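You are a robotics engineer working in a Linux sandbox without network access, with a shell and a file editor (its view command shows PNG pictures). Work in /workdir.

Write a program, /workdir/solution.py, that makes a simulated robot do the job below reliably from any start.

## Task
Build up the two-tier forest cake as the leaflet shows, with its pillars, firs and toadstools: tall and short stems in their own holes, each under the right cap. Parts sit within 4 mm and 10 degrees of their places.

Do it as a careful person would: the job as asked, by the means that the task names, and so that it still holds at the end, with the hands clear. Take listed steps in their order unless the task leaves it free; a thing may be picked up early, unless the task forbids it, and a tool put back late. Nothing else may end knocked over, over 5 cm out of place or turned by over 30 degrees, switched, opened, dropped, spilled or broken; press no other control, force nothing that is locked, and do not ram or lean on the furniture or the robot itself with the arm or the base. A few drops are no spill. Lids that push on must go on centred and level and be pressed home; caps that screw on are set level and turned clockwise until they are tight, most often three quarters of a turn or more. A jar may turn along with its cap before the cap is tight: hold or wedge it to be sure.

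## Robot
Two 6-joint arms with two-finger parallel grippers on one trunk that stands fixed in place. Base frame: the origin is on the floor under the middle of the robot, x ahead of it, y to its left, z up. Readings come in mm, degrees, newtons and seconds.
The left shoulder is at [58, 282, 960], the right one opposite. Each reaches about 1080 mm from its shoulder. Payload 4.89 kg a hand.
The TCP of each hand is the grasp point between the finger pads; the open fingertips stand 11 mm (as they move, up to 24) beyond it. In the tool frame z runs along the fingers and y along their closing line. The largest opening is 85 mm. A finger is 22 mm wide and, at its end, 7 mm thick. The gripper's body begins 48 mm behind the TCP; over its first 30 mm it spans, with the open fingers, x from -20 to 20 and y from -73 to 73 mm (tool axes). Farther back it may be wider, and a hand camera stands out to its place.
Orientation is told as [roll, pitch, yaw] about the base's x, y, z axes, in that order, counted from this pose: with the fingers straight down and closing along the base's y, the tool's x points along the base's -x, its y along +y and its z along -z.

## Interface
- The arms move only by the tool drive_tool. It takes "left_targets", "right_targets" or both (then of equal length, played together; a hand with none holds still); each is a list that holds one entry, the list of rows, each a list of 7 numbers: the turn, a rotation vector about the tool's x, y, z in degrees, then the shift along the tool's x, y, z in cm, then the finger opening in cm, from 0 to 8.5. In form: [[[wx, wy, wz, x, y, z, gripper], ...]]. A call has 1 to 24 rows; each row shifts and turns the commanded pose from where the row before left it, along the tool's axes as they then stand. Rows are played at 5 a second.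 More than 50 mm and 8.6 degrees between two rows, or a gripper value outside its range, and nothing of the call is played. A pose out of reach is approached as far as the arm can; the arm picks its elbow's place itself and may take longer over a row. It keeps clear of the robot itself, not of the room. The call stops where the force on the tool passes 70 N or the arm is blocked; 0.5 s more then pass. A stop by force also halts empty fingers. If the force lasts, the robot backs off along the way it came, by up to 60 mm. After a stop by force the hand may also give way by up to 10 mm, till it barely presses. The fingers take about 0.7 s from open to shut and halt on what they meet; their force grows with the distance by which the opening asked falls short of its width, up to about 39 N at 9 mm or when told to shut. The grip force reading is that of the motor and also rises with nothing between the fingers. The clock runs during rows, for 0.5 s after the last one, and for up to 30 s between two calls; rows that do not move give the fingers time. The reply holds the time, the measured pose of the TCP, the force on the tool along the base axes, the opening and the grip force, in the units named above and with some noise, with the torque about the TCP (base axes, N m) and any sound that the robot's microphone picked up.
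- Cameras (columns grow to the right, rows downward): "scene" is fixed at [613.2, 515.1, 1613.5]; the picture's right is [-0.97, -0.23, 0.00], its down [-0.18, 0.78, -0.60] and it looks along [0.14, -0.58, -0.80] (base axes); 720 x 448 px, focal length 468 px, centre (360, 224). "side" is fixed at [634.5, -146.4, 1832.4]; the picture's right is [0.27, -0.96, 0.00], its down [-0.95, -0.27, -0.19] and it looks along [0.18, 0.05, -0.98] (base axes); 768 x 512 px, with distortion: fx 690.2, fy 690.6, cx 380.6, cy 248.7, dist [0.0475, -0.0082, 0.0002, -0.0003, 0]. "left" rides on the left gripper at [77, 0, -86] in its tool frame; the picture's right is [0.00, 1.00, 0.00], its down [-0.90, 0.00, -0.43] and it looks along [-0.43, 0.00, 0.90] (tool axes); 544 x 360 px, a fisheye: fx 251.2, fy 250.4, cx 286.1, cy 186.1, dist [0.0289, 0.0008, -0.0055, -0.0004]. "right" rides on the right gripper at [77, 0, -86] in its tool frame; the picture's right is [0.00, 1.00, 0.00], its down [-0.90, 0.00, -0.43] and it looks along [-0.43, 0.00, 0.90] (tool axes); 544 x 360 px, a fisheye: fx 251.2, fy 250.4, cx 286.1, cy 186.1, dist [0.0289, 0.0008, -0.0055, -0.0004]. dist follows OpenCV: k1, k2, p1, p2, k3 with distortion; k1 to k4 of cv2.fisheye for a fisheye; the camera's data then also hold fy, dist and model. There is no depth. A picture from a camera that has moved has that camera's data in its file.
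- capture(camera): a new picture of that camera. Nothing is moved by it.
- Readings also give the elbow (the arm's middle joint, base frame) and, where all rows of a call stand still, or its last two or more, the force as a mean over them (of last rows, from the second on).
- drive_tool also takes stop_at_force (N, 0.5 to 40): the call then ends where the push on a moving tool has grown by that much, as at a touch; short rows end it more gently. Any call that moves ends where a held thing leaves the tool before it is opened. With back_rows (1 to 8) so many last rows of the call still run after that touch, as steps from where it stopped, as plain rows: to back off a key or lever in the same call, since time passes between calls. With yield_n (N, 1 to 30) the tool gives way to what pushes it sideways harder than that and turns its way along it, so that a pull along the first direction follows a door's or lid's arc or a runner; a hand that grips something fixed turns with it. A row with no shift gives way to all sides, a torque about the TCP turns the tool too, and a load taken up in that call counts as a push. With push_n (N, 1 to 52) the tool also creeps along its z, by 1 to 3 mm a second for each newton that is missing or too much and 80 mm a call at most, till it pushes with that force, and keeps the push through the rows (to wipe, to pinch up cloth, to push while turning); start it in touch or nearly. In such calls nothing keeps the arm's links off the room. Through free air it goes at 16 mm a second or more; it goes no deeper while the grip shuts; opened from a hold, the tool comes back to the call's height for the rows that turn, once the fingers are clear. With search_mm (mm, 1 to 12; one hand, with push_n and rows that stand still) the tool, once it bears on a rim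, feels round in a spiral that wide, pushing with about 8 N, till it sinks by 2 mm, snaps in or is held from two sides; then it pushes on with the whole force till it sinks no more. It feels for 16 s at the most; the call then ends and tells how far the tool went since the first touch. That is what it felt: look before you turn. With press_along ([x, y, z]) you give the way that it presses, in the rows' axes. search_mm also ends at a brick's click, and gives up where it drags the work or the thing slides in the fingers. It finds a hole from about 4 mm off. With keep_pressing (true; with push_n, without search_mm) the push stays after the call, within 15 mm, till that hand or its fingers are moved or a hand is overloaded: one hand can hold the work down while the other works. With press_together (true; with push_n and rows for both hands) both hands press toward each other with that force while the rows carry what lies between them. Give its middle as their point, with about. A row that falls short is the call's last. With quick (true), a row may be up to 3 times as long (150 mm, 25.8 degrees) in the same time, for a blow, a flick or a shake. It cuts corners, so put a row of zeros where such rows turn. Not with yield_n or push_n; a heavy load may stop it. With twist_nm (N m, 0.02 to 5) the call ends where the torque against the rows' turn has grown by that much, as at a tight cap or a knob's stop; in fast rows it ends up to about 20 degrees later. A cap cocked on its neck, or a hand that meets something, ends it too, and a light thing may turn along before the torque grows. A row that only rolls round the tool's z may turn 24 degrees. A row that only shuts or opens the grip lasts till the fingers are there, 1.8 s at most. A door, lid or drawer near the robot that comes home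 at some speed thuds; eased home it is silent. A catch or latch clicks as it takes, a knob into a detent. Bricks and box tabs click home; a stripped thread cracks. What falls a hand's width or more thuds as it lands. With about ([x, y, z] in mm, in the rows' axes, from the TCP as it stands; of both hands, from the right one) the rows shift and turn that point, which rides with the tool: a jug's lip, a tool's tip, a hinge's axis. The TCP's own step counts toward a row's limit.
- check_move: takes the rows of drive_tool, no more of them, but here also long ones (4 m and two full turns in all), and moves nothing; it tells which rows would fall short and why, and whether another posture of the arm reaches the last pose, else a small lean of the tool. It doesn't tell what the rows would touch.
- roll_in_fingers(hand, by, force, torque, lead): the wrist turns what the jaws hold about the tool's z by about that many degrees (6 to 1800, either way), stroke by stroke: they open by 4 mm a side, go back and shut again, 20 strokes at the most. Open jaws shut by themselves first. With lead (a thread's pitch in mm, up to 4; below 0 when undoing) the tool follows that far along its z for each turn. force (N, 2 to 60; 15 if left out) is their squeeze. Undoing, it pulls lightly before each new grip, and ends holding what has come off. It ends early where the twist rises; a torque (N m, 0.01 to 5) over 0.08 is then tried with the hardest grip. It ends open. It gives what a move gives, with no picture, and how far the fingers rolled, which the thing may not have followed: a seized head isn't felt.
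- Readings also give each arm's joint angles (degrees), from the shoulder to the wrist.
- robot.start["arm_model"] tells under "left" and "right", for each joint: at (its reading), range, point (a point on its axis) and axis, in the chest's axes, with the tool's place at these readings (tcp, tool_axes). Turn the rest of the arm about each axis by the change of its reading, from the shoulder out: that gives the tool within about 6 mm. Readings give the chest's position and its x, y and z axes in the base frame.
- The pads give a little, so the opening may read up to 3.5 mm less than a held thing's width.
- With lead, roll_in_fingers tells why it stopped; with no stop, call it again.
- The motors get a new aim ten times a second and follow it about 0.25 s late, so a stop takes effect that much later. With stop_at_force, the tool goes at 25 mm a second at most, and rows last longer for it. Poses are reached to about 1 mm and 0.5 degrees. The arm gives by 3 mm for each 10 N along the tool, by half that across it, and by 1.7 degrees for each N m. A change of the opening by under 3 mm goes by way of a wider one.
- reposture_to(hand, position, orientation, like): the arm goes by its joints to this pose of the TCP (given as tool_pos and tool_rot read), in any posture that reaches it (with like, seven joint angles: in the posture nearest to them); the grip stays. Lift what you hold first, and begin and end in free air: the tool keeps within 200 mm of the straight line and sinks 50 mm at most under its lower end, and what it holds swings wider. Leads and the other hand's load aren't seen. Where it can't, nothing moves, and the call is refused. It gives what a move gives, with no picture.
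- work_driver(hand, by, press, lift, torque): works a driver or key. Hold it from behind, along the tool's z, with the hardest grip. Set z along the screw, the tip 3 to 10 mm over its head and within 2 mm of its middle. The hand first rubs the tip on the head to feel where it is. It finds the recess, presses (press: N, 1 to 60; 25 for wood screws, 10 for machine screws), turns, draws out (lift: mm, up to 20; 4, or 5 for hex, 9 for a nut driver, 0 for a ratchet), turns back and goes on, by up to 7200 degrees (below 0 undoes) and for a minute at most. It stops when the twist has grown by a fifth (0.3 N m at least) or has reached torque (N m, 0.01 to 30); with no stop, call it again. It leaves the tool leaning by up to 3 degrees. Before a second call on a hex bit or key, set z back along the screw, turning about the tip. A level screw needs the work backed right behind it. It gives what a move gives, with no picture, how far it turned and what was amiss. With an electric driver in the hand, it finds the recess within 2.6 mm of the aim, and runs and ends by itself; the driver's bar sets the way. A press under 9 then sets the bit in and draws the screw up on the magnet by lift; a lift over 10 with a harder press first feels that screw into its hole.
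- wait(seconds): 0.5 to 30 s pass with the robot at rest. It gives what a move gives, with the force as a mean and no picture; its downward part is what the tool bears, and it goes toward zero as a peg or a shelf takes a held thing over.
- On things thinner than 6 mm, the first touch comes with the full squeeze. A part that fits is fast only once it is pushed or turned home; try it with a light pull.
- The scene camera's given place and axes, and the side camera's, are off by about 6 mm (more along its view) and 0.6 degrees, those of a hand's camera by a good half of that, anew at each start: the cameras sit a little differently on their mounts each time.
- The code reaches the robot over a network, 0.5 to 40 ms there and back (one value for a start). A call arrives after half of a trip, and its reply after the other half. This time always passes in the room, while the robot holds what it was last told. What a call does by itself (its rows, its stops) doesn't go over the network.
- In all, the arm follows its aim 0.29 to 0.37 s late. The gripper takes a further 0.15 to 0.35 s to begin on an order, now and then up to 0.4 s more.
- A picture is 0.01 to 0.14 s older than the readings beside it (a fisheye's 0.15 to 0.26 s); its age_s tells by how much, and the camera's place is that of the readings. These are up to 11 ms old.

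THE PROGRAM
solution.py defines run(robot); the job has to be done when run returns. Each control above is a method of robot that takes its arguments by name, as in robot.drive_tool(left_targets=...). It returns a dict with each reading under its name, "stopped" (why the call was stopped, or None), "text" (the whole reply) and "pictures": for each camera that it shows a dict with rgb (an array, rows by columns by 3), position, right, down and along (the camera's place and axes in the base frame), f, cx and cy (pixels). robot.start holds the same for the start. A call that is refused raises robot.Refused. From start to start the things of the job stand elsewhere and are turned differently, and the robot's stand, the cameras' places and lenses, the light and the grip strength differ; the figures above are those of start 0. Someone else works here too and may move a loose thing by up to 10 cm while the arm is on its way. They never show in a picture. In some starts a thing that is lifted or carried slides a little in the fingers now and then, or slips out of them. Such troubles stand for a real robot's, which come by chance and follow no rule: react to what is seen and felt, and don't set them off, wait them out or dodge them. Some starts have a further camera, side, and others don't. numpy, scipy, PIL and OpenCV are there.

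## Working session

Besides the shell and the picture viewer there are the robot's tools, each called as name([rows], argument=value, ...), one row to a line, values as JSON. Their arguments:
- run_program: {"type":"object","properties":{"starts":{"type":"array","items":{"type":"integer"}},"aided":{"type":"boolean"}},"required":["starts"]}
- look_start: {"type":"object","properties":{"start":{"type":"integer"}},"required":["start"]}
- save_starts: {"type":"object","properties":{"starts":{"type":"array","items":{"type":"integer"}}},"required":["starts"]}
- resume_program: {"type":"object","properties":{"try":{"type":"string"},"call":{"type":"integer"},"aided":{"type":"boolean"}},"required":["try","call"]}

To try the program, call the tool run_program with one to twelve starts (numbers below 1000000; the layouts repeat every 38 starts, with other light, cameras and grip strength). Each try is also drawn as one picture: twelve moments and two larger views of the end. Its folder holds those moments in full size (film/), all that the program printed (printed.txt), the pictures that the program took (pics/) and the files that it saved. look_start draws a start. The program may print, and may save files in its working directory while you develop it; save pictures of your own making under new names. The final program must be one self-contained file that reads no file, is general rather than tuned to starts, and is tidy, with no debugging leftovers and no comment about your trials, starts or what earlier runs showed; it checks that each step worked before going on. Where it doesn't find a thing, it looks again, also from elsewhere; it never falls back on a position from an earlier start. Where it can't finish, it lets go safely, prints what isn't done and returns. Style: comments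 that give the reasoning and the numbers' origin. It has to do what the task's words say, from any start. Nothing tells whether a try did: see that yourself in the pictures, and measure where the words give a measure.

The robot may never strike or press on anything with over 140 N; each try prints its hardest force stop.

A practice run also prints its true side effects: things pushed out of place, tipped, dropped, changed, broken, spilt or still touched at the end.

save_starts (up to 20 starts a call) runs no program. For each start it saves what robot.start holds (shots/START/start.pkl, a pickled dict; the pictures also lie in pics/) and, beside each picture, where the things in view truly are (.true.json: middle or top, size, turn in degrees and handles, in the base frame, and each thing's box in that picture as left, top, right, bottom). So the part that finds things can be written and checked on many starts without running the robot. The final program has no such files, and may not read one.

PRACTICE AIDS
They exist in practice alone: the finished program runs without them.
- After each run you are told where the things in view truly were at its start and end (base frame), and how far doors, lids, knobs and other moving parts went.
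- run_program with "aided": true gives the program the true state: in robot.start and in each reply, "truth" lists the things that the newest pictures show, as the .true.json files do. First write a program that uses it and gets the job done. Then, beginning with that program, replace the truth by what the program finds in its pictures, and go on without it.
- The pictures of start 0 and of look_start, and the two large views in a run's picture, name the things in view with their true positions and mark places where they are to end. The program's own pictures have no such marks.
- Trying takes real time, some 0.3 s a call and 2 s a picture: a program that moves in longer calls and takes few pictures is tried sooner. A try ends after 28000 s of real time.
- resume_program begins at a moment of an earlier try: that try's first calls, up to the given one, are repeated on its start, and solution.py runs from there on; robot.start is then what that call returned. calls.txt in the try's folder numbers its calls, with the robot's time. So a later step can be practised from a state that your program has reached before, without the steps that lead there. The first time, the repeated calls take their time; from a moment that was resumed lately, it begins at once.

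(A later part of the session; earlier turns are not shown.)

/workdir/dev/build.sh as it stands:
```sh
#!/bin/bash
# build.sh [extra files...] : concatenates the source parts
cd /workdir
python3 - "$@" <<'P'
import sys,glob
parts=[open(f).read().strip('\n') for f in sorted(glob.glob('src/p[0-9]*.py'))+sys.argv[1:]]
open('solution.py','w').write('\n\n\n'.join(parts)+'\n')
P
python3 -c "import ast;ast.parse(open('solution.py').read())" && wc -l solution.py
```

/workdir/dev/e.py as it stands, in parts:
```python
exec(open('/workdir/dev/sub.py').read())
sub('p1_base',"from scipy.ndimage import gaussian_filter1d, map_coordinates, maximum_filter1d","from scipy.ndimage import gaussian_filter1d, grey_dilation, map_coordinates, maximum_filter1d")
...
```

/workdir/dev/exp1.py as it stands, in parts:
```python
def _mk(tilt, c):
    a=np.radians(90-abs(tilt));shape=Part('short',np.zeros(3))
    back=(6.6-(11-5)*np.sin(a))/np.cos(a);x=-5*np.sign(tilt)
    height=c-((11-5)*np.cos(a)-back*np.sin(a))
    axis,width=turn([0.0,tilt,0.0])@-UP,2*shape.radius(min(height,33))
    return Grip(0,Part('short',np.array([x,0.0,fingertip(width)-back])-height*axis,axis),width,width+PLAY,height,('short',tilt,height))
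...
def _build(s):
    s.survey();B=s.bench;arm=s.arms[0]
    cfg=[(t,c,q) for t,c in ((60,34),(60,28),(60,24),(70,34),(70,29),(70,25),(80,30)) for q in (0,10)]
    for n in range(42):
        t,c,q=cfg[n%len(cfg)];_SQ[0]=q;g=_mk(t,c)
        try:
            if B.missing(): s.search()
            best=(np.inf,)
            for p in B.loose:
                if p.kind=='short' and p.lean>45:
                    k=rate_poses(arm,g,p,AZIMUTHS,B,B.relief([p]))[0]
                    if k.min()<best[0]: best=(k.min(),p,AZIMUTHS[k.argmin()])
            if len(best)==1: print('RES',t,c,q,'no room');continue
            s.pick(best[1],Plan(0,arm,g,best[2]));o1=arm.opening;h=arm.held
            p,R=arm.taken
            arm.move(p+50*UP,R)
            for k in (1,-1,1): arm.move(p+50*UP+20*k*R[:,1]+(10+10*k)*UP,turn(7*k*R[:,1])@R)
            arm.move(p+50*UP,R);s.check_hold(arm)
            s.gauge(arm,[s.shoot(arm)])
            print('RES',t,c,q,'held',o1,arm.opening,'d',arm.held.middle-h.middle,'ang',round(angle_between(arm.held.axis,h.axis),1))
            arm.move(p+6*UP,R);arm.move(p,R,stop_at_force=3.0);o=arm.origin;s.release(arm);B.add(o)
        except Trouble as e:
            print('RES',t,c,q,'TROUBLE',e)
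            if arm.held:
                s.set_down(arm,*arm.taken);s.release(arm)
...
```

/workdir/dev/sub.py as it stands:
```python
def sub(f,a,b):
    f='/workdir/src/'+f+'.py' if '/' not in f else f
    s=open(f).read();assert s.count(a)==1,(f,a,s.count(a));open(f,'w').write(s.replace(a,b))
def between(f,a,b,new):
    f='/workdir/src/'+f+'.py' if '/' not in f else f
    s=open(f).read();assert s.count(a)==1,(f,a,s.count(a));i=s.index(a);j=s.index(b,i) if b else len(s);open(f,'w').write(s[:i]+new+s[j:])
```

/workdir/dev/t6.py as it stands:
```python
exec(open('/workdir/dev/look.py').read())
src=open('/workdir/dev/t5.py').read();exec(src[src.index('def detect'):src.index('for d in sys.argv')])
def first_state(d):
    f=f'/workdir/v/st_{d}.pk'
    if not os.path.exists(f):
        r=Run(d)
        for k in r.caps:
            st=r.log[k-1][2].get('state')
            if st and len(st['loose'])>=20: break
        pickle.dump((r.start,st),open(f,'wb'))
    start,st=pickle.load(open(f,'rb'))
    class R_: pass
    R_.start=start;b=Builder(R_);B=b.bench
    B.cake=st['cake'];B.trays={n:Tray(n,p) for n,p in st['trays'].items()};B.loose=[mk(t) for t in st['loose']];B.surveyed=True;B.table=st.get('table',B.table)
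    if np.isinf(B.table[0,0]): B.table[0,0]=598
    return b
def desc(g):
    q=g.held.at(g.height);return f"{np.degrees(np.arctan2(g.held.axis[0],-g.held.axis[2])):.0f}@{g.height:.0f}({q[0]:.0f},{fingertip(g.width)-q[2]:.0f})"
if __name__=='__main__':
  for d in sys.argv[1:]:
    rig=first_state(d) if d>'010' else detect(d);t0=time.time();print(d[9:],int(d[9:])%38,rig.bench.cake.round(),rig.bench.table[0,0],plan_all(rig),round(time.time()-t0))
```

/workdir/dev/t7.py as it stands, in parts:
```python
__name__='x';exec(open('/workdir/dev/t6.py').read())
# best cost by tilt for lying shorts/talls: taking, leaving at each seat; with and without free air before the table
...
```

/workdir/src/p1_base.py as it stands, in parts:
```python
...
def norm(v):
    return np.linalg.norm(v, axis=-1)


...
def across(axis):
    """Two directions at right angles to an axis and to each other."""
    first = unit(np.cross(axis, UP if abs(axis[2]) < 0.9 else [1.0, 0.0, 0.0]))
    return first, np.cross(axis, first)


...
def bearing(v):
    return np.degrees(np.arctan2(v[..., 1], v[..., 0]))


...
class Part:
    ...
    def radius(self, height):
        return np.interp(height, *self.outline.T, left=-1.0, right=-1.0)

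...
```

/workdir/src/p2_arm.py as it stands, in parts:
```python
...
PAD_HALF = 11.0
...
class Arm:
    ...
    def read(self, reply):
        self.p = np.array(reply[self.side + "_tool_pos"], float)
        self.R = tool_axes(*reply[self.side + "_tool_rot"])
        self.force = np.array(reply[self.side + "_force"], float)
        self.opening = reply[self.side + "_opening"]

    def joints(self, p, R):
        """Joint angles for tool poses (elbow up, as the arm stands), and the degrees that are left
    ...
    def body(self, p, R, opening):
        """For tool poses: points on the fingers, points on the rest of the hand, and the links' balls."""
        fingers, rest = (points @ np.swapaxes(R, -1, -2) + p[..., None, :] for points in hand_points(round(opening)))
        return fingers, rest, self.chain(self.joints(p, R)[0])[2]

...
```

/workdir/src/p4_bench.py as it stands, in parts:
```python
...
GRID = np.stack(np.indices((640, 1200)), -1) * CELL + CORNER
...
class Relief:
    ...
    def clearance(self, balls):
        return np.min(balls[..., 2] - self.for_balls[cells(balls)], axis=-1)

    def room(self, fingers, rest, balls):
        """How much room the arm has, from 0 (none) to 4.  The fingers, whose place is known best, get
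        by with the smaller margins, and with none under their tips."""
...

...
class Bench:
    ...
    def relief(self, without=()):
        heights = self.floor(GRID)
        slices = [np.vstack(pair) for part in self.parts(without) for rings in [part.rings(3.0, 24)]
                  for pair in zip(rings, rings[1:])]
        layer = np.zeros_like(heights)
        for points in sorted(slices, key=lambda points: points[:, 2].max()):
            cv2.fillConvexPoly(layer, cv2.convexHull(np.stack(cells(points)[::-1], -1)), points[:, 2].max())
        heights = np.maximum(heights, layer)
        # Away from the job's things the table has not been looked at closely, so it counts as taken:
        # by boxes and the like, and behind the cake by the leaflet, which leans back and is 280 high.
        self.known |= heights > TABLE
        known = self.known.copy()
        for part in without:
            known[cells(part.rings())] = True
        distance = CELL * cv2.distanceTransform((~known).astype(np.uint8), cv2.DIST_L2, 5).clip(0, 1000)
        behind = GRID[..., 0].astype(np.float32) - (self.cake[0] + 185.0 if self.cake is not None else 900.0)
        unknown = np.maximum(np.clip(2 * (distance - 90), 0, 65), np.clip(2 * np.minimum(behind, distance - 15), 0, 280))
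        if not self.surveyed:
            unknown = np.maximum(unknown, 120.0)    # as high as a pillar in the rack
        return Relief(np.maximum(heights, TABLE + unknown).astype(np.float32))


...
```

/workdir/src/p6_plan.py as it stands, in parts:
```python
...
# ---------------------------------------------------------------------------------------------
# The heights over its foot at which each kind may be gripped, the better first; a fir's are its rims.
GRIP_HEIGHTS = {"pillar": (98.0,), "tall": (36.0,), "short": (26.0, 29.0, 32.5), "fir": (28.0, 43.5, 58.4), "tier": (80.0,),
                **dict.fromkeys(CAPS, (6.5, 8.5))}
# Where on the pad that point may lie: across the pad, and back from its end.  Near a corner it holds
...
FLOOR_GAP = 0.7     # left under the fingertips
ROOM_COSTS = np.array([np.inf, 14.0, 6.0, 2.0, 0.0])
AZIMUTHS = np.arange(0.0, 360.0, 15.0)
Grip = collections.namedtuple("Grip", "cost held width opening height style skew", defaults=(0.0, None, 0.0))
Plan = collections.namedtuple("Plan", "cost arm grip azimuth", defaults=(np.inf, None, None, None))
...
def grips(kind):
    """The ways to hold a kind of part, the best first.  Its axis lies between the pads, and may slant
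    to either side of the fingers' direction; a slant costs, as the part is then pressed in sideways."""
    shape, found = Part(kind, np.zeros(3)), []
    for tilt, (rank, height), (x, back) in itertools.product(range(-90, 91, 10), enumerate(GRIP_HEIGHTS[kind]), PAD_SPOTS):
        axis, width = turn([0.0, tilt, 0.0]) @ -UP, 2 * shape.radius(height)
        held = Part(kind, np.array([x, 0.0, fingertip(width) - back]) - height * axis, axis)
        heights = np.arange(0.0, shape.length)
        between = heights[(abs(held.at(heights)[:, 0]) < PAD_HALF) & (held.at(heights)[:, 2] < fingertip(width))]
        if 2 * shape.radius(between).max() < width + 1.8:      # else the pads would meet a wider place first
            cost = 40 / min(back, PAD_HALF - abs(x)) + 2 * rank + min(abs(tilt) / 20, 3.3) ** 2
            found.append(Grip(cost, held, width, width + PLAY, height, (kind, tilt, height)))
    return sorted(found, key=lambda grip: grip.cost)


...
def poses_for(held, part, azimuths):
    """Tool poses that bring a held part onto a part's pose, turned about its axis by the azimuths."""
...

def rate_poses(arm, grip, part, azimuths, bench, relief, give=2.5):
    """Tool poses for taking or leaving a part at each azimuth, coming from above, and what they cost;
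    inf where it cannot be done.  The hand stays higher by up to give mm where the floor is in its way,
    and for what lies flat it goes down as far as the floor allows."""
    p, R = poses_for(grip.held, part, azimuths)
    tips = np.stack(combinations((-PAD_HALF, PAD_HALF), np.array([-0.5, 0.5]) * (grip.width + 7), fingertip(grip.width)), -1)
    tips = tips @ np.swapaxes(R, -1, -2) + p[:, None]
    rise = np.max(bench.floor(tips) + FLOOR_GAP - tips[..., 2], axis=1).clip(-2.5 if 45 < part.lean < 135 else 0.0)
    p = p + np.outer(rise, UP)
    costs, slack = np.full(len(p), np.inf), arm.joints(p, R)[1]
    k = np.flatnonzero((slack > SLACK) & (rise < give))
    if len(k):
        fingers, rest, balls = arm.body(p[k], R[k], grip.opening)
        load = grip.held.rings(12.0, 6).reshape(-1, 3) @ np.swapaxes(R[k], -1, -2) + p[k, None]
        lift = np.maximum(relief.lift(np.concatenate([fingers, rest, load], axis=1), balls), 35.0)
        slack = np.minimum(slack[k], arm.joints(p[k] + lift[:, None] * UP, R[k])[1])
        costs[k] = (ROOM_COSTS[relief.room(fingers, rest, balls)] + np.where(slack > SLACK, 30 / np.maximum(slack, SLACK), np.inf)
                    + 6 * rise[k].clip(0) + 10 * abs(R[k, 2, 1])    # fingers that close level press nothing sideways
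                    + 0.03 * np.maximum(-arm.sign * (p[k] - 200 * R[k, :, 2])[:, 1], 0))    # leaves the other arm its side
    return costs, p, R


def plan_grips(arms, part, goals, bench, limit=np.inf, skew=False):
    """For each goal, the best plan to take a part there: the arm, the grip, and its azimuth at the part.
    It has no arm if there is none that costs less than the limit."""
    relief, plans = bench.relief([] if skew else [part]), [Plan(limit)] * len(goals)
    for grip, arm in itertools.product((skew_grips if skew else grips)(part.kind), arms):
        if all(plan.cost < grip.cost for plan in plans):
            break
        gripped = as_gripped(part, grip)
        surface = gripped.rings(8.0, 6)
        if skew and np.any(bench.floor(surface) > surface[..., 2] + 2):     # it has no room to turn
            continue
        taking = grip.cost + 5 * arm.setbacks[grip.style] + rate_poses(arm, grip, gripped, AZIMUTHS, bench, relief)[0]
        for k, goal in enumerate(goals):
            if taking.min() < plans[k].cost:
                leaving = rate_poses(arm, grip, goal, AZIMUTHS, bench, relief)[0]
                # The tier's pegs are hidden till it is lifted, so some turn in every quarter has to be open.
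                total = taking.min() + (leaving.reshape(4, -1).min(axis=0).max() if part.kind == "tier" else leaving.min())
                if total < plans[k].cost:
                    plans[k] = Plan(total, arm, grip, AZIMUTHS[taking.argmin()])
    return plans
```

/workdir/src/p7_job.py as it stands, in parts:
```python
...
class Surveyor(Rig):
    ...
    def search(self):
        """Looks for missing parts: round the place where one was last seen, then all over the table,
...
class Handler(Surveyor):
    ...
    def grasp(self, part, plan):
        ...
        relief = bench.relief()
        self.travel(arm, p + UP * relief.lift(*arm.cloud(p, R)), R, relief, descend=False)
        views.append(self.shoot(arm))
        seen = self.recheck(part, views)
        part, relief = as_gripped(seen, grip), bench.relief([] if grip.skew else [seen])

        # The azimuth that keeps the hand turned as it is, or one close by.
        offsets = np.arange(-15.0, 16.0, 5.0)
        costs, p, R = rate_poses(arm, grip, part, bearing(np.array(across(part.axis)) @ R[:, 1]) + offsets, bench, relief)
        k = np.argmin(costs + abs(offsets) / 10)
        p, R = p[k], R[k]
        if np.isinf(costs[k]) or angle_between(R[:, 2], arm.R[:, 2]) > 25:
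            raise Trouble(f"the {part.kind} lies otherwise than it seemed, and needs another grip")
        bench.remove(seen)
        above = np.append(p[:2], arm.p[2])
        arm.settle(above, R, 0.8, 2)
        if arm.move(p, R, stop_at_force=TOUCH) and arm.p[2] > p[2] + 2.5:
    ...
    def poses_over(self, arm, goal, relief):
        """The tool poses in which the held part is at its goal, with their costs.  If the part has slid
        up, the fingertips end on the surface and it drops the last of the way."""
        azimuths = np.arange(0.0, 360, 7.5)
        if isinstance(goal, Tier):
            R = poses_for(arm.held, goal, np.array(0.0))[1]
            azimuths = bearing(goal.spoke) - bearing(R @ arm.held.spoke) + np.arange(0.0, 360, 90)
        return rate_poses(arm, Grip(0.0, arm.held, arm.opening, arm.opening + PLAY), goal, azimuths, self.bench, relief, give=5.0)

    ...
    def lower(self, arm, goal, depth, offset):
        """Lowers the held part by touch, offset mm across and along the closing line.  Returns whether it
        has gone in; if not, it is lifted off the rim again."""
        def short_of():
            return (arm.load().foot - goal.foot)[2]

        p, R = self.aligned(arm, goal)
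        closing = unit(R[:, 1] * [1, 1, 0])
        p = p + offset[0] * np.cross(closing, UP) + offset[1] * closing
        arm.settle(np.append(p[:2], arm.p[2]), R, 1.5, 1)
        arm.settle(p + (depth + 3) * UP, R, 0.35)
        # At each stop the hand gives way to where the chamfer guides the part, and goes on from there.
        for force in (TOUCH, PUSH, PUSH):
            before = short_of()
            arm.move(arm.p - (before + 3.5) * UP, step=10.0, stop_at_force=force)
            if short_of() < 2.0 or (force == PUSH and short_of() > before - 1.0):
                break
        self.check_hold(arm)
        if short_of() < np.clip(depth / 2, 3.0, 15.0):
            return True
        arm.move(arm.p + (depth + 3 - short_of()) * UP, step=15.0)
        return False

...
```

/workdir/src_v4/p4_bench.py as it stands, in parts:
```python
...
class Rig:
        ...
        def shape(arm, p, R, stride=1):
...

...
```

```bash
cd /workdir; python3 - <<'EOF'
exec(open('/workdir/dev/sub.py').read())
f='/workdir/dev/exp1.py'
sub(f,'''            for p in B.loose:
                if p.kind=='short' and p.lean>45:
                    k=rate_poses(arm,g,p,AZIMUTHS,B,B.relief([p]))[0]
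                    if k.min()<best[0]: best=(k.min(),p,AZIMUTHS[k.argmin()])
''','''            for p,g in itertools.product(B.loose,(_mk(t,c),_mk(-t,c))):
                if p.kind=='short' and p.lean>45:
                    k=rate_poses(arm,g,p,AZIMUTHS,B,B.relief([p]))[0]+np.random.rand()*4
                    if k.min()<best[0]: best=(k.min(),p,AZIMUTHS[k.argmin()],g)
''')
sub(f,"Plan(0,arm,g,best[2])","Plan(0,arm,best[3],best[2])")
EOF
cat > dev/t4.py <<'EOF'
__name__='x';exec(open('/workdir/dev/t6.py').read())
src=open('/workdir/dev/exp1.py').read();exec(src[:src.index('_sg=')])
b=first_state('015_start124');B=b.bench
for t,c in ((60,34),(60,28),(60,24),(70,34),(70,29),(70,25),(80,30)):
    print(t,c,[rate_poses(b.arms[0],g,p,AZIMUTHS,B,B.relief([p]))[0].min().round() for p,g in itertools.product(B.loose,(_mk(t,c),_mk(-t,c))) if p.kind=='short' and p.lean>45])
EOF
python3 dev/t4.py; cat dev/rec.py dev/exp1.py > dev/tmp.py; dev/build.sh dev/tmp.py
```

```text
60 34 [np.float64(inf), np.float64(inf), np.float64(inf), np.float64(inf)]
60 28 [np.float64(inf), np.float64(inf), np.float64(inf), np.float64(inf)]
60 24 [np.float64(inf), np.float64(inf), np.float64(inf), np.float64(inf)]
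70 34 [np.float64(inf), np.float64(inf), np.float64(inf), np.float64(inf)]
70 29 [np.float64(inf), np.float64(inf), np.float64(inf), np.float64(inf)]
70 25 [np.float64(inf), np.float64(15.0), np.float64(inf), np.float64(15.0)]
80 30 [np.float64(inf), np.float64(5.0), np.float64(inf), np.float64(4.0)]
2132 solution.py
```

```bash
cd /workdir; cat > dev/t4.py <<'EOF'
__name__='x';exec(open('/workdir/dev/t6.py').read())
src=open('/workdir/dev/exp1.py').read();exec(src[:src.index('_sg=')])
b=first_state('015_start124');B=b.bench
p=[p for p in B.loose if p.kind=='short' and p.lean>45][0];print(p.foot,p.axis,p.lean)
rel=B.relief([p]);arm=b.arms[0]
for g in (_mk(-60,34),_mk(-70,29)):
  for az in (0.,180.):
    P,R=poses_for(g.held,p,np.array([az]))
    c,P2,_=rate_poses(arm,g,p,np.array([az]),B,rel)
    f,r,ba=arm.body(P2,R,g.opening)
    print(az,c,P2-P,R[0,:,2],arm.joints(P2,R)[1],f[...,2].min(),r[...,2].min(),rel.clearance(ba),rel.room(f,r,ba))
EOF
python3 dev/t4.py
```

```text
[713.87 279.75 749.51] [-1.    0.   -0.08] 94.86159397033967
0.0 [inf] [[0.   0.   0.65]] [ 0.57 -0.   -0.82] [32.48] 740.9438190377762 773.6915097961089 [39.12] [0]
180.0 [inf] [[ 0.   0.  -2.5]] [ 0.42 -0.    0.91] [-4.59] 703.0655492111631 526.8491348436772 [-372.25] [0]
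0.0 [inf] [[0.   0.   0.23]] [ 0.42 -0.   -0.91] [38.1] 741.0041778705025 777.8505882204761 [79.45] [0]
180.0 [inf] [[ 0.   0.  -2.5]] [ 0.26 -0.    0.97] [-14.73] 704.5145181648862 521.8485600908934 [-353.19] [0]
```

```bash
cd /workdir; cat > dev/e.py <<'EOF'
exec(open('/workdir/dev/sub.py').read())
sub('p4_bench','''        if not self.surveyed:
            unknown =''','''        unknown[GRID[..., 0] < self.table[0, 0] - 15] = 0       # nothing stands in front of the table
        if not self.surveyed:
            unknown =''')
EOF
python3 dev/e.py; cat > dev/t4.py <<'EOF'
__name__='x';exec(open('/workdir/dev/t6.py').read())
src=open('/workdir/dev/exp1.py').read();exec(src[:src.index('_sg=')])
b=first_state('015_start124');B=b.bench
for t,c in ((60,34),(60,28),(60,24),(70,34),(70,29),(70,25),(80,30)):
    print(t,c,np.array([rate_poses(b.arms[0],g,p,AZIMUTHS,B,B.relief([p]))[0].min().round() for p,g in itertools.product(B.loose,(_mk(t,c),_mk(-t,c))) if p.kind=='short' and p.lean>45]))
EOF
python3 dev/t4.py; cat dev/rec.py dev/exp1.py > dev/tmp.py; dev/build.sh dev/tmp.py
```

```text
60 34 [inf  5. inf  4.]
60 28 [inf  2. inf  1.]
60 24 [inf  1. inf  1.]
70 34 [inf  5. inf  4.]
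70 29 [inf  2. inf  1.]
70 25 [inf  1. inf  1.]
80 30 [inf  3. inf  2.]
2133 solution.py
```

run_program(starts=[162,200], aided=true)

```text
start 162: the program ran to its end; ended at 1331 s after 1152 calls; force stops 0; side effects: none; picture: runs/017_start162/film.png
truly, at the start (base frame, mm): forest cake middle [813.0, 15.0, 780.0], turned -90.0 degrees; cake pillar middle [898.0, 380.0, 801.0], turned -90.0 degrees; cake pillar middle [898.0, 330.0, 801.0], turned -90.0 degrees; cake pillar middle [898.0, 280.0, 801.0], turned -90.0 degrees; cake pillar middle [898.0, 230.0, 801.0], turned -90.0 degrees; small cake tier middle [974.0, -254.0, 791.0], turned 76.0 degrees; tall toadstool stem middle [798.0, 330.0, 788.0], turned -90.0 degrees; red toadstool cap middle [839.0, -261.0, 758.0], turned -90.0 degrees; short toadstool stem middle [695.0, 377.0, 747.0], turned 105.0 degrees; yellow toadstool cap middle [771.0, -326.0, 759.0], turned -90.0 degrees; short toadstool stem middle [729.0, 190.0, 761.0], turned -94.0 degrees; brown toadstool cap middle [839.0, -389.0, 758.0], turned -90.0 degrees; tall toadstool stem middle [798.0, 230.0, 788.0], turned -90.0 degrees; yellow toadstool cap middle [665.0, -272.0, 751.0], turned -68.0 degrees; short toadstool stem middle [693.0, 280.0, 747.0], turned -94.0 degrees; brown toadstool cap middle [746.0, -270.0, 758.0], turned 48.0 degrees
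truly, at the end (base frame, mm): forest cake middle [813.0, 15.0, 780.0], turned -90.0 degrees; cake pillar middle [904.0, 380.0, 801.0], turned -89.0 degrees; cake pillar middle [904.0, 330.0, 801.0], turned -89.0 degrees; cake pillar middle [905.0, 280.0, 801.0], turned -89.0 degrees; cake pillar middle [905.0, 230.0, 801.0], turned -91.0 degrees; small cake tier middle [974.0, -254.0, 791.0], turned 76.0 degrees; tall toadstool stem middle [804.0, 329.0, 788.0], turned -90.0 degrees; red toadstool cap middle [839.0, -261.0, 758.0], turned -90.0 degrees; short toadstool stem middle [695.0, 403.0, 747.0], turned 110.0 degrees; yellow toadstool cap middle [771.0, -326.0, 759.0], turned -90.0 degrees; short toadstool stem middle [729.0, 190.0, 761.0], turned -94.0 degrees; brown toadstool cap middle [839.0, -389.0, 758.0], turned -90.0 degrees; tall toadstool stem middle [805.0, 229.0, 788.0], turned -90.0 degrees; yellow toadstool cap middle [665.0, -272.0, 751.0], turned -68.0 degrees; short toadstool stem middle [706.0, 302.0, 747.0], turned -95.0 degrees; brown toadstool cap middle [746.0, -270.0, 758.0], turned 48.0 degrees

start 200: the program ran to its end; ended at 1458 s after 1198 calls; force stops 0; side effects: none; picture: runs/017_start200/film.png
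truly, at the start (base frame, mm): forest cake middle [813.0, 15.0, 780.0], turned -90.0 degrees; cake pillar middle [898.0, 380.0, 801.0], turned -90.0 degrees; cake pillar middle [898.0, 330.0, 801.0], turned -90.0 degrees; cake pillar middle [898.0, 280.0, 801.0], turned -90.0 degrees; cake pillar middle [898.0, 230.0, 801.0], turned -90.0 degrees; small cake tier middle [974.0, -254.0, 791.0], turned 76.0 degrees; tall toadstool stem middle [798.0, 330.0, 788.0], turned -90.0 degrees; red toadstool cap middle [839.0, -261.0, 758.0], turned -90.0 degrees; short toadstool stem middle [695.0, 377.0, 747.0], turned 105.0 degrees; yellow toadstool cap middle [771.0, -326.0, 759.0], turned -90.0 degrees; short toadstool stem middle [729.0, 190.0, 761.0], turned -94.0 degrees; brown toadstool cap middle [839.0, -389.0, 758.0], turned -90.0 degrees; tall toadstool stem middle [798.0, 230.0, 788.0], turned -90.0 degrees; yellow toadstool cap middle [665.0, -272.0, 751.0], turned -68.0 degrees; short toadstool stem middle [693.0, 280.0, 747.0], turned -94.0 degrees; brown toadstool cap middle [746.0, -270.0, 758.0], turned 48.0 degrees
truly, at the end (base frame, mm): forest cake middle [813.0, 15.0, 780.0], turned -90.0 degrees; cake pillar middle [898.0, 380.0, 801.0], turned -90.0 degrees; cake pillar middle [898.0, 330.0, 801.0], turned -90.0 degrees; cake pillar middle [898.0, 280.0, 801.0], turned -90.0 degrees; cake pillar middle [898.0, 230.0, 801.0], turned -90.0 degrees; small cake tier middle [974.0, -254.0, 791.0], turned 76.0 degrees; tall toadstool stem middle [798.0, 330.0, 788.0], turned -90.0 degrees; red toadstool cap middle [839.0, -261.0, 758.0], turned -90.0 degrees; short toadstool stem middle [625.0, 434.0, 747.0], turned 33.0 degrees; yellow toadstool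 cap middle [771.0, -326.0, 759.0], turned -90.0 degrees; short toadstool stem middle [729.0, 190.0, 761.0], turned -94.0 degrees; brown toadstool cap middle [839.0, -389.0, 758.0], turned -90.0 degrees; tall toadstool stem middle [798.0, 230.0, 788.0], turned -90.0 degrees; yellow toadstool cap middle [665.0, -272.0, 751.0], turned -68.0 degrees; short toadstool stem middle [692.0, 282.0, 747.0], turned -96.0 degrees; brown toadstool cap middle [746.0, -270.0, 758.0], turned 48.0 degrees
```

```bash
cd /workdir; for s in 162 200; do grep RES runs/017_start$s/printed.txt | sed 's/RES //; s/held //; s/TROUBLE/T/' | cut -c1-62 | sort -s -k1,3 > v/r$s.txt; done; paste v/r162.txt v/r200.txt | expand -t 64
```

```text
60 24 0 15.4 15.4 d [-0.3  0.2 -0.1] ang 0.5                    60 24 0 15.1 15.1 d [-0.4  0.2 -0.6] ang 0.5
60 24 0 15.3 15.3 d [-0.6  0.3 -0.4] ang 0.8                    60 24 0 15.6 15.6 d [ 0.1  0.2 -0.3] ang 0.5
60 24 0 15.4 15.4 d [ 0.1  0.4 -0.2] ang 1.1                    60 24 0 15.7 15.7 d [-0.1  0.3  0.6] ang 0.6
60 24 10 15.7 15.7 d [-0.2  0.3 -0.3] ang 1.0                   60 24 10 15.8 15.8 d [ 0.   0.1 -0.2] ang 0.7
60 24 10 15.6 15.6 d [-0.3  0.3 -0.4] ang 0.8                   60 24 10 15.7 15.7 d [-0.   0.2 -0.6] ang 0.7
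60 24 10 15.5 15.5 d [0.1 0.3 0.1] ang 0.8                      60 24 10 15.2 15.2 d [ 0.1  0.2 -0.1] ang 0.5
60 28 0 15.2 15.2 d [-0.2  0.4  0. ] ang 1.0                    60 28 0 15.4 15.4 d [-0.   0.2 -0.2] ang 0.6
60 28 0 15.0 15.0 d [-0.3  0.2 -0.8] ang 0.5                    60 28 0 15.0 15.0 d [-0.4  0.2 -0.2] ang 0.6
60 28 0 15.1 15.1 d [-2.3  0.3  2.5] ang 3.4                    60 28 0 T a short is no longer where it was
60 28 10 15.1 15.1 d [-0.3  0.3 -0.1] ang 0.8                   60 28 10 15.1 15.1 d [ 0.   0.3 -0.3] ang 0.7
60 28 10 14.7 14.7 d [-0.6  0.2 -0.5] ang 0.8                   60 28 10 14.9 14.9 d [-0.5  0.2 -0.4] ang 0.4
60 28 10 15.4 15.4 d [-0.4  0.4 -0. ] ang 1.3                   60 28 10 15.2 15.2 d [-0.4  0.3  0.2] ang 0.6
60 34 0 14.3 14.3 d [-0.3  0.3  0.1] ang 0.9                    60 34 0 14.3 14.3 d [-0.6  0.1 -0.1] ang 0.7
60 34 0 T the short has slipped out of the fingers              60 34 0 14.0 14.0 d [ 0.6  0.2 -1. ] ang 1.7
60 34 0 T the short has slipped out of the fingers              60 34 0 13.7 13.0 d [-1.   0.1 -0.4] ang 0.3
60 34 10 13.8 13.8 d [-1.   0.2 -0.8] ang 0.5                   60 34 10 14.2 14.2 d [-0.5  0.2 -0.1] ang 0.7
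60 34 10 13.1 12.9 d [4.9 0.3 2. ] ang 25.6                     60 34 10 14.5 14.5 d [ 0.2  0.1 -1.3] ang 1.5
60 34 10 T the left arm did not get to its goal: stopped in ro  60 34 10 14.1 14.1 d [0.2 0.1 0.5] ang 0.0
70 25 0 15.6 15.6 d [ 2.2  0.3 -3.4] ang 2.2                    70 25 0 15.5 15.5 d [-0.2  0.1 -0.5] ang 0.3
70 25 0 15.8 15.8 d [ 0.1  0.1 -0.3] ang 1.3                    70 25 0 15.7 15.7 d [-0.3  0.2 -0.7] ang 0.7
70 25 0 15.4 15.4 d [-0.2  0.1 -0.2] ang 1.1                    70 25 0 15.2 15.2 d [-0.1  0.2 -0.6] ang 0.4
70 25 10 15.6 15.6 d [0.1 0.3 0.3] ang 0.6                      70 25 10 15.7 15.7 d [-0.1  0.1 -0.5] ang 0.2
70 25 10 15.7 15.7 d [-0.   0.4  0.3] ang 1.0                   70 25 10 15.8 15.8 d [-0.3  0.2 -0.7] ang 0.7
70 25 10 15.7 15.7 d [-0.1  0.2  0.3] ang 2.2                   70 25 10 15.5 15.5 d [-0.8  0.2 -0.1] ang 2.0
70 29 0 15.6 15.2 d [-0.2  0.1 -0.8] ang 0.5                    70 29 0 15.5 15.5 d [-0.1  0.1 -0.8] ang 0.4
70 29 0 15.6 15.6 d [-0.1  0.1 -0.4] ang 0.4                    70 29 0 15.3 15.3 d [-0.1  0.1 -0.8] ang 0.2
70 29 0 15.2 15.2 d [-0.7  0.3 -0.2] ang 0.9                    70 29 0 15.0 15.0 d [-0.8  0.3  0.6] ang 2.1
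70 29 10 15.5 15.5 d [ 0.3  0.2 -0.5] ang 0.8                   70 29 10 15.8 15.8 d [ 0.4  0.1 -0.7] ang 0.0
70 29 10 15.4 15.4 d [-0.8  0.1 -1. ] ang 1.2                   70 29 10 15.8 15.8 d [ 0.   0.2 -1.1] ang 0.6
70 29 10 15.7 15.7 d [-0.3  0.3 -0.2] ang 0.4                   70 29 10 15.2 15.2 d [-0.1  0.2 -0.7] ang 0.3
70 34 0 14.8 14.8 d [-0.6  0.3 -0.2] ang 0.2                    70 34 0 15.3 15.3 d [-0.   0.2 -0.9] ang 0.3
70 34 0 14.6 14.6 d [-0.6  0.3 -0.2] ang 1.3                    70 34 0 15.4 15.4 d [ 2.8  0.3 -4.1] ang 1.6
70 34 0 14.9 14.9 d [-0.7  0.3 -0.3] ang 0.6                    70 34 0 15.3 15.3 d [ 0.3  0.2 -0.6] ang 0.6
70 34 10 15.2 15.2 d [-0.5  0.3 -0.4] ang 0.6                   70 34 10 15.2 14.8 d [ 0.3  0.1 -0.5] ang 0.5
70 34 10 15.0 15.0 d [-0.5  0.3 -0.3] ang 0.4                   70 34 10 15.3 15.3 d [ 2.7  0.1 -4.2] ang 1.6
70 34 10 15.3 15.3 d [-0.2  0.1 -0.5] ang 0.2                   70 34 10 14.9 14.9 d [-0.6  0.2  1. ] ang 2.0
80 30 0 15.2 15.2 d [-0.4  0.3  0.1] ang 0.5                    80 30 0 T a short is no longer where it was
80 30 0 T a short is no longer where it was                     80 30 0 15.8 15.8 d [-0.4  0.3 -0.4] ang 1.0
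80 30 0 15.4 15.4 d [-0.3  0.4  0.4] ang 1.6                    80 30 0 15.1 15.1 d [-0.2  0.2 -0.7] ang 0.5
80 30 10 15.2 15.2 d [ 0.2  0.  -0.3] ang 0.6                   80 30 10 15.6 15.6 d [-0.1  0.1 -0.3] ang 0.4
80 30 10 T the short lies otherwise than it seemed, and needs   80 30 10 15.7 15.7 d [ 0.1 -0.1 -0.2] ang 1.4
80 30 10 15.8 15.8 d [-0.2  0.1 -0.2] ang 0.0                   80 30 10 15.4 15.4 d [-0.3  0.2  0.3] ang 0.2
```

```bash
cd /workdir; grep -v '^$' runs/017_start162/printed.txt | grep -B7 -A3 "did not get" | cut -c1-220; grep -v '^$' runs/017_start200/printed.txt | grep -B4 -A5 "no longer" | cut -c1-150; cat runs/015*/printed.txt | grep -A4 -E "PICK (red|yellow|brown)" | grep "lower in" | sed 's/.*short \([-0-9.]*\).*/\1/' | sort -n | tail -8 | tr '\n' ' '
```

```text
[ 794   928] PICK short [715 401 750] lean 95 sc 0.43 l tilt 80@25 (5,6) cost 0
RES 80 30 10 TROUBLE the short lies otherwise than it seemed, and needs another grip
[ 801   937] PICK short [724 293 749] lean 95 sc 0.42 l tilt 60@31 (5,4) cost 0
[ 814   953]   got d [0.1 1.  0.5] sc 0.00 open 14.1
RES 60 34 0 TROUBLE the short has slipped out of the fingers
[ 815   954] SEARCH
[ 816   955]   ! ['stopped in row 1 (left hand): the held thing left the tool; the commanded pose is now the measured one']
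RES 60 34 10 TROUBLE the left arm did not get to its goal: stopped in row 1 (left hand): the held thing left the tool; the commanded pose is now the measured one
[ 816   955] SEARCH
[ 826   969] stock cake [813.2  15.  269.8] built 0 loose 20 missing {} ('short', 0.29)
[ 826   969] PICK short [729 294 750] lean 95 sc 0.47 l tilt 60@25 (5,4) cost 0
[ 384   490]   got d [-0.9 -1.3 -0.3] sc 0.00 open 15.7
[ 392   497]   gauge d [-0.2  0.1 -0.6] ang 0.2 sc 0.53 sight 0.7 eye [-131    4   67]
RES 70 25 10 held 15.7 15.7 d [-0.1  0.1 -0.5] ang 0.2
[ 396   502] PICK short [714 381 750] lean 95 sc 0.00 l tilt 80@25 (5,6) cost 0
RES 80 30 0 TROUBLE a short is no longer where it was
[ 404   513] SEARCH
[ 414   528] stock cake [812.5  14.5 269.8] built 0 loose 20 missing {}
[ 414   528] PICK short [713 280 749] lean 95 sc 0.38 l tilt 80@25 (5,6) cost 0
[ 429   547]   got d [-0.1  1.1  0.3] sc 0.00 open 15.6
[ 437   554]   gauge d [-0.2  0.2 -0.4] ang 0.4 sc 0.41 sight 0.7 eye [-121    2   85]
--
[ 871  1061]   got d [ 0.2 -2.1  1.6] sc 0.00 open 14.1
[ 879  1068]   gauge d [0.2 0.1 0.5] ang 0.0 sc 0.61 sight 0.6 eye [-151    7   49]
RES 60 34 10 held 14.1 14.1 d [0.2 0.1 0.5] ang 0.0
[ 883  1074] PICK short [716 383 750] lean 95 sc 0.00 l tilt 60@25 (5,4) cost 0
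RES 60 28 0 TROUBLE a short is no longer where it was
[ 891  1084] SEARCH
[ 901  1099] stock cake [812.5  14.5 269.8] built 0 loose 20 missing {}
[ 901  1099] PICK short [637 412 749] lean 95 sc 0.51 l tilt -60@25 (-5,4) cost 0
[ 915  1120]   got d [0.6 0.5 0.6] sc 0.00 open 15.2
[ 923  1127]   gauge d [-0.5  0.2  0.4] ang 0.6 sc 0.32 sight 0.7 eye [-11  16 135]
1.3 1.3 1.3 1.5 1.6 1.6 1.6 2.0 
```

```bash
cd /workdir; cat > dev/e.py <<'EOF'
exec(open('/workdir/dev/sub.py').read())
sub('p6_plan','''# The heights over its foot at which each kind may be gripped, the better first; a fir's are its rims.
GRIP_HEIGHTS = {"pillar": (98.0,), "tall": (36.0,), "short": (26.0, 29.0, 32.5),''','''# The heights over its foot at which each kind may be gripped, the better first; a fir's are its rims.
# A short stem tapers so that it slips out unless the pads reach its thick lower half.
GRIP_HEIGHTS = {"pillar": (98.0,), "tall": (36.0,), "short": (26.0, 23.0),''')
sub('p6_plan','''ROOM_COSTS =''','''DROP = 5.0          # where the fingertips meet the floor, a peg may be left to fall so far into its hole
ROOM_COSTS =''')
sub('p6_plan','''def rate_poses(arm, grip, part, azimuths, bench, relief, give=2.5):''','''def rate_poses(arm, grip, part, azimuths, bench, relief, give=2.0):''')
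sub('p6_plan','''+ 6 * rise[k].clip(0) + 10''','''+ 15 * rise[k].clip(0) / give + 10''')
sub('p6_plan','''rate_poses(arm, grip, goal, AZIMUTHS, bench, relief)[0]''','''rate_poses(arm, grip, goal, AZIMUTHS, bench, relief, DROP)[0]''')
sub('p7_job','''self.bench, relief, give=5.0)''','''self.bench, relief, DROP + 2)''')
sub('p7_job','''if short_of() < np.clip(depth / 2, 3.0, 15.0):''','''if short_of() < np.clip(depth - 4.0, 4.0, 15.0):      # past the chamfers''')
sub('p7_job','''        costs, p, R = rate_poses(arm, grip, part, bearing(np.array(across(part.axis)) @ R[:, 1]) + offsets, bench, relief)''','''        costs, p, R = rate_poses(arm, grip, part, bearing(np.array(across(part.axis)) @ R[:, 1]) + offsets, bench, relief, 3.0)''')
EOF
python3 dev/e.py; L=$(cat dev/L1); (python3 dev/t6.py $(echo $L | cut -d' ' -f1-8) > v/o1.txt 2>&1 &  python3 dev/t6.py $(echo $L | cut -d' ' -f9-) > v/o2.txt 2>&1; wait); cat v/o1.txt v/o2.txt | cut -c1-200
```

```text
6 6 [ 795. -198.  -87.] -inf shL:l-50@26(-6,5)/33 17
19 19 [ 827. -122.    4.] -inf shL:r90@26(0,4)/26 fiL:l-50@44(-6,5)/29 fi:r40@58(6,5)/29 fi:r-10@58(0,5)/27 36
32 32 [825. -71. -92.] -inf shL:r-60@26(-6,5)/38 23
15 15 [813.  19.   8.] -inf shL:r80@26(0,4)/35 fi:r50@58(6,5)/37 
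 **fir [861. 280. 756.] [-0. -0.  1.] -> [941.  32. 744.] take {l: [-10@28(-4,7), -10@28(-6,5), -10@28(-8,4), -10@28(0,11), -10@28(0,5), -10@28(0,7), -10@28(4,7), -10@28(6,5), -10@28(8,4), -10@44(-4,7
 30
26 26 [ 812. -186.  270.] 598.0 shL:l-40@26(-6,5)/28 
 **short [769.   0. 749.] [-0.1 -1.  -0.1] -> [ 737. -216.  809.] take {l: [-80@23(-4,7), -80@23(-6,5), -80@23(-8,4), -80@26(-4,7), -80@26(-6,5), -80@26(-8,4), -90@23(-4,7), -90@23(-6,5), -90@23(-8,4)
 fiL:l-50@28(0,4)/24 22
34 34 [826. -94. 262.] 598.0 shL:r-60@26(-6,5)/38 taL:r-80@36(0,4)/27 fiL:l-50@28(0,7)/28 20
63 25 [814.  12. 270.] 598.0 sh:l-10@26(-8,4)/19 shL:l-40@26(-6,5)/26 24
117 3 [ 866. -147.  267.] 648.0 
 **tall [876.  74. 751.] [ 0.2 -1.  -0.1] -> [ 830. -220.  809.] take {l: [], r: []} leave {l: [-30@36(-4,7), -30@36(-6,5), -30@36(-8,4), -30@36(0,11), -30@36(0,4), -30@36(0,7), -30@36(4,7), -30@36(6,
 20
118 4 [832. -65. 268.] 597.0 shL:l50@26(6,5)/29 21
119 5 [812. -85. 270.] 598.5 sh:l0@26(-8,4)/22 fi:r-40@58(-6,5)/30 23
121 7 [832. -45. 266.] 649.5  22
124 10 [813.  15. 270.] 598.5 shL:l50@26(6,5)/32 shL:l50@26(6,5)/29 fi:r30@28(0,7)/18 25
131 17 [837.   2. 273.] 649.5 shL:l-70@26(-6,5)/41 fi:r40@58(6,5)/28 25
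143 29 [811. -95. 270.] 598.5 shL:r-60@26(-6,5)/41 23
149 35 [ 844. -108.  270.] 598.5 sh:l20@26(-8,4)/18 
 **tall [706.  77. 750.] [ 0.1 -1.  -0.1] -> [ 811. -182.  809.] take {l: [-90@36(0,7), -90@36(6,5), -90@36(8,4), 90@36(-6,5), 90@36(-8,4), 90@36(0,7)], r: [-90@36(0,7), -90@36(6,5), -90@36(8,4), 90@3
 fiL:r60@58(8,3)/45 23
```

```bash
cd /workdir; cat > dev/e.py <<'EOF'
exec(open('/workdir/dev/sub.py').read())
sub('p6_plan','''# A short stem tapers so that it slips out unless the pads reach its thick lower half.
GRIP_HEIGHTS = {"pillar": (98.0,), "tall": (36.0,), "short": (26.0, 23.0),''','''GRIP_HEIGHTS = {"pillar": (98.0,), "tall": (36.0, 28.0), "short": (26.0, 24.0),''')
sub('p6_plan','DROP = 5.0 ','DROP = 5.5 ')
sub('p6_plan','''+ 15 * rise[k].clip(0) / give + 10''','''+ 10 * (rise[k].clip(0) / give) ** 2 + 10''')
between('p6_plan','        if 2 * shape.radius(between).max()','            found.append(Grip(cost','''        widest = shape.radius(between).max()
        if 2 * widest < width + 1.8:      # else the pads would meet a wider place first
            # What still widens where it leaves the pads is squeezed out, the more the flatter it crosses their end.
            wedge = max(shape.radius(between[0] - 1) - widest, 0) / max(-axis[2], 0.3)
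            cost = 40 / min(back, PAD_HALF - abs(x)) + 2 * rank + min(abs(tilt) / 20, 3.3) ** 2 + min(500 * wedge ** 2, 20)
''')
EOF
python3 dev/e.py; L=$(cat dev/L1); (python3 dev/t6.py $(echo $L | cut -d' ' -f1-8) > v/o1.txt 2>&1 &  python3 dev/t6.py $(echo $L | cut -d' ' -f9-) > v/o2.txt 2>&1; wait); cat v/o1.txt v/o2.txt | cut -c1-130
```

```text
6 6 [ 795. -198.  -87.] -inf shL:l-60@26(-6,5)/25 16
19 19 [ 827. -122.    4.] -inf sh:r-10@24(-4,7)/20 shL:r-60@26(-6,5)/28 fiL:l-40@28(-8,3)/33 fi:r-40@58(-8,3)/33 fi:r-10@58(0,5)/2
32 32 [825. -71. -92.] -inf shL:r-60@26(-6,5)/30 21
15 15 [813.  19.   8.] -inf shL:r-60@26(-6,5)/39 fi:r40@58(8,3)/41 
 **fir [861. 280. 756.] [-0. -0.  1.] -> [941.  32. 744.] take {l: [-10@28(-4,7), -10@28(-6,5), -10@28(-8,4), -10@28(0,11), -10@28
 30
26 26 [ 812. -186.  270.] 598.0 shL:l60@26(6,5)/24 
 **short [769.   0. 749.] [-0.1 -1.  -0.1] -> [ 737. -216.  809.] take {l: [-80@24(-4,7), -80@24(-6,5), -80@24(-8,4), -80@26(-4,7)
 fiL:l-50@28(0,4)/24 21
34 34 [826. -94. 262.] 598.0 shL:r-60@26(-6,5)/30 taL:r-70@28(-6,5)/31 fiL:l-50@28(-4,7)/26 19
63 25 [814.  12. 270.] 598.0 sh:l-10@26(-8,4)/24 shL:l60@26(6,5)/24 18
117 3 [ 866. -147.  267.] 648.0 
 **tall [876.  74. 751.] [ 0.2 -1.  -0.1] -> [ 830. -220.  809.] take {l: [-90@28(-4,7), -90@28(-6,5), -90@28(-8,4), -90@28(0,7), 
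 19
118 4 [832. -65. 268.] 597.0 shL:l60@26(6,5)/28 20
119 5 [812. -85. 270.] 598.5 sh:l0@26(-8,4)/26 fi:r40@58(8,3)/32 21
121 7 [832. -45. 266.] 649.5  18
124 10 [813.  15. 270.] 598.5 shL:l60@26(6,5)/24 shL:l60@26(6,5)/26 fi:r30@28(0,7)/18 20
131 17 [837.   2. 273.] 649.5 sh:l-10@26(-8,4)/19 shL:l-70@26(-6,5)/34 fi:r40@58(8,3)/29 23
143 29 [811. -95. 270.] 598.5 shL:r-60@26(-6,5)/31 20
149 35 [ 844. -108.  270.] 598.5 sh:l20@26(-8,4)/23 
 **tall [706.  77. 750.] [ 0.1 -1.  -0.1] -> [ 811. -182.  809.] take {l: [-90@36(0,7), -90@36(6,5), -90@36(8,4), 90@36(-6,5), 90@
 fiL:r80@58(-7,4)/61 24
```

```bash
cd /workdir; python3 - <<'EOF'
exec(open('/workdir/dev/sub.py').read())
sub('p6_plan','''            # What still widens where it leaves the pads is squeezed out, the more the flatter it crosses their end.
            wedge = max(shape.radius(between[0] - 1) - widest, 0) / max(-axis[2], 0.3)
''','''            # A stem that still widens where it leaves the pads is squeezed out, the more the flatter it crosses their end.
            wedge = max(shape.radius(between[0] - 1) - widest, 0) / max(-axis[2], 0.3) if kind in ("tall", "short") else 0
''')
sub('p6_plan','min(500 * wedge ** 2, 20)','500 * wedge ** 2')
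import re,glob,numpy as np
for f in sorted(glob.glob('runs/01[1-5]*/printed.txt')):
    pk=None;n=0
    for l in open(f):
        if 'PICK' in l: pk=l.strip()[13:];n=0
        m=re.search(r'gauge d \[([^\]]*)\] ang ([\d.]+)',l)
        if m:
            d=np.array(m[1].split(),float);n+=1
            if np.linalg.norm(d)>3.5: print(f[5:17],re.sub(r'\[.*\]|sc \S+|cost.*','',pk),n,l.strip()[21:66])
        if 'slipped' in l or 'left the tool' in l and '!' in l: print(f[5:17],re.sub(r'\[.*\]|sc \S+|cost.*','',pk),'***',l.strip()[:70])
EOF
```

```text
011_start0/p PICK brown  lean 0  r tilt 0@8 (-4,7)  2 d [ 3.6  0.4 -0.8] ang 19.9 sc 0.54 sight 1.1
011_start0/p PICK fir  lean 0  l tilt -20@46 (0,11)  1 d [-3.4 -0.3  1.4] ang 3.2 sc 0.46 sight 1.1 
011_start0/p PICK tier  lean 0  r tilt -10@80 (0,11)  2 d [1.  0.3 4.6] ang 0.3 sc 0.38 sight 1.8 eye
011_start26/ PICK pillar  lean 0  r tilt -20@98 (0,11)  1 d [-1.8  0.1 -7.2] ang 0.1 sc 0.47 sight 1.2 
011_start26/ PICK pillar  lean 0  l tilt -30@98 (0,11)  1 d [-2.8 -0.6 -2.9] ang 0.7 sc 0.49 sight 1.3 
011_start26/ PICK short  lean 94  r tilt 90@26 (8,4)  1 d [-5.4  0.2  5.5] ang 16.2 sc 0.26 sight 0.6
011_start26/ PICK short  lean 94  r tilt 90@26 (8,4)  2 d [20.7 -0.1  9.1] ang 26.3 sc 0.32 sight 0.7
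011_start34/ PICK fir  lean 0  l tilt -30@46 (0,11)  1 d [-4.9 -0.2  2.4] ang 7.8 sc 0.43 sight 1.3 
011_start34/ PICK fir  lean 99  l tilt -50@26 (0,7)  1 d [-5.2  0.4  3. ] ang 2.7 sc 0.49 sight 0.7 
011_start34/ PICK tier  lean 0  r tilt -10@80 (0,11)  2 d [ 4.  -0.2  5. ] ang 3.0 sc 0.34 sight 1.8 
011_start34/ PICK tier  lean 0  r tilt -10@80 (0,11)  3 d [-3.1  0.2 -5.2] ang 2.4 sc 0.43 sight 1.8 
011_start37/ PICK fir  lean 0  l tilt -50@61 (-8,4)  1 d [-2.6 -0.3  4.6] ang 4.5 sc 0.48 sight 1.2 
011_start37/ PICK fir  lean 0  l tilt -50@61 (-8,4)  *** [ 783  1118]   ! ['the left tool went since the first touch: [2.7, 2.2
011_start37/ PICK fir  lean 0  l tilt -50@61 (-8,4)  *** Trouble: the fir has slipped out of the fingers
014_start60/ PICK pillar  lean 0  l tilt -30@98 (0,11)  1 d [-1.4 -0.3 -3.4] ang 0.4 sc 0.52 sight 1.4 
014_start63/ PICK yellow  lean 0  r tilt -10@8 (4,7)  *** [ 445   554]   ! ['stopped in row 11 (right hand): the held thing left
014_start63/ PICK yellow  lean 0  r tilt -10@8 (4,7)  *** Trouble: the yellow has slipped out of the fingers
014_start63/ PICK brown  lean 0  r tilt 0@8 (-4,7)  1 d [ 1.1 -0.2 -5.5] ang 0.5 sc 0.66 sight 1.2 
014_start63/ PICK fir  lean 0  r tilt -30@28 (0,11)  1 d [4.4 0.3 2.3] ang 0.8 sc 0.52 sight 1.2 eye
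014_start66/ PICK fir  lean 0  r tilt 40@44 (4,7)  1 d [ 8.1 -0.2  3.9] ang 9.4 sc 0.43 sight 1.1 
015_start115 PICK brown  lean 0  r tilt 10@6 (-6,5)  1 d [ 1.  -0.3 -6.5] ang 0.3 sc 0.68 sight 1.2 
015_start117 PICK short  lean 0  l tilt -20@32 (-4,7)  1 d [ 1.4 -0.  -3.4] ang 1.3 sc 0.43 sight 0.7 
015_start118 PICK short  lean 95  r tilt -60@32 (-8,4)  *** [ 405   699]   ! ['stopped in row 1 (right hand): the held thing left 
015_start118 PICK short  lean 95  r tilt -60@32 (-8,4)  *** Trouble: the short has slipped out of the fingers
015_start119 PICK fir  lean 0  r tilt 40@58 (6,5)  1 d [ 3.2 -0.1  2.1] ang 2.9 sc 0.43 sight 1.1 
015_start121 PICK short  lean 0  l tilt -10@26 (0,11)  1 d [ 2.1  0.2 -3.1] ang 0.5 sc 0.41 sight 1.1 
015_start124 PICK short  lean 95  r tilt -60@32 (-8,4)  *** Trouble: the short has slipped out of the fingers
015_start124 PICK yellow  lean 0  r tilt -10@6 (6,5)  *** [ 598   982]   ! ['stopped in row 10 (right hand): the held thing left
015_start124 PICK yellow  lean 0  r tilt -10@6 (6,5)  *** Trouble: the yellow has slipped out of the fingers
015_start131 PICK short  lean 95  l tilt -60@32 (-8,4)  *** [ 348   527]   ! ['stopped in row 1 (left hand): the held thing left t
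015_start131 PICK short  lean 95  l tilt -60@32 (-8,4)  *** Trouble: the short has slipped out of the fingers
```

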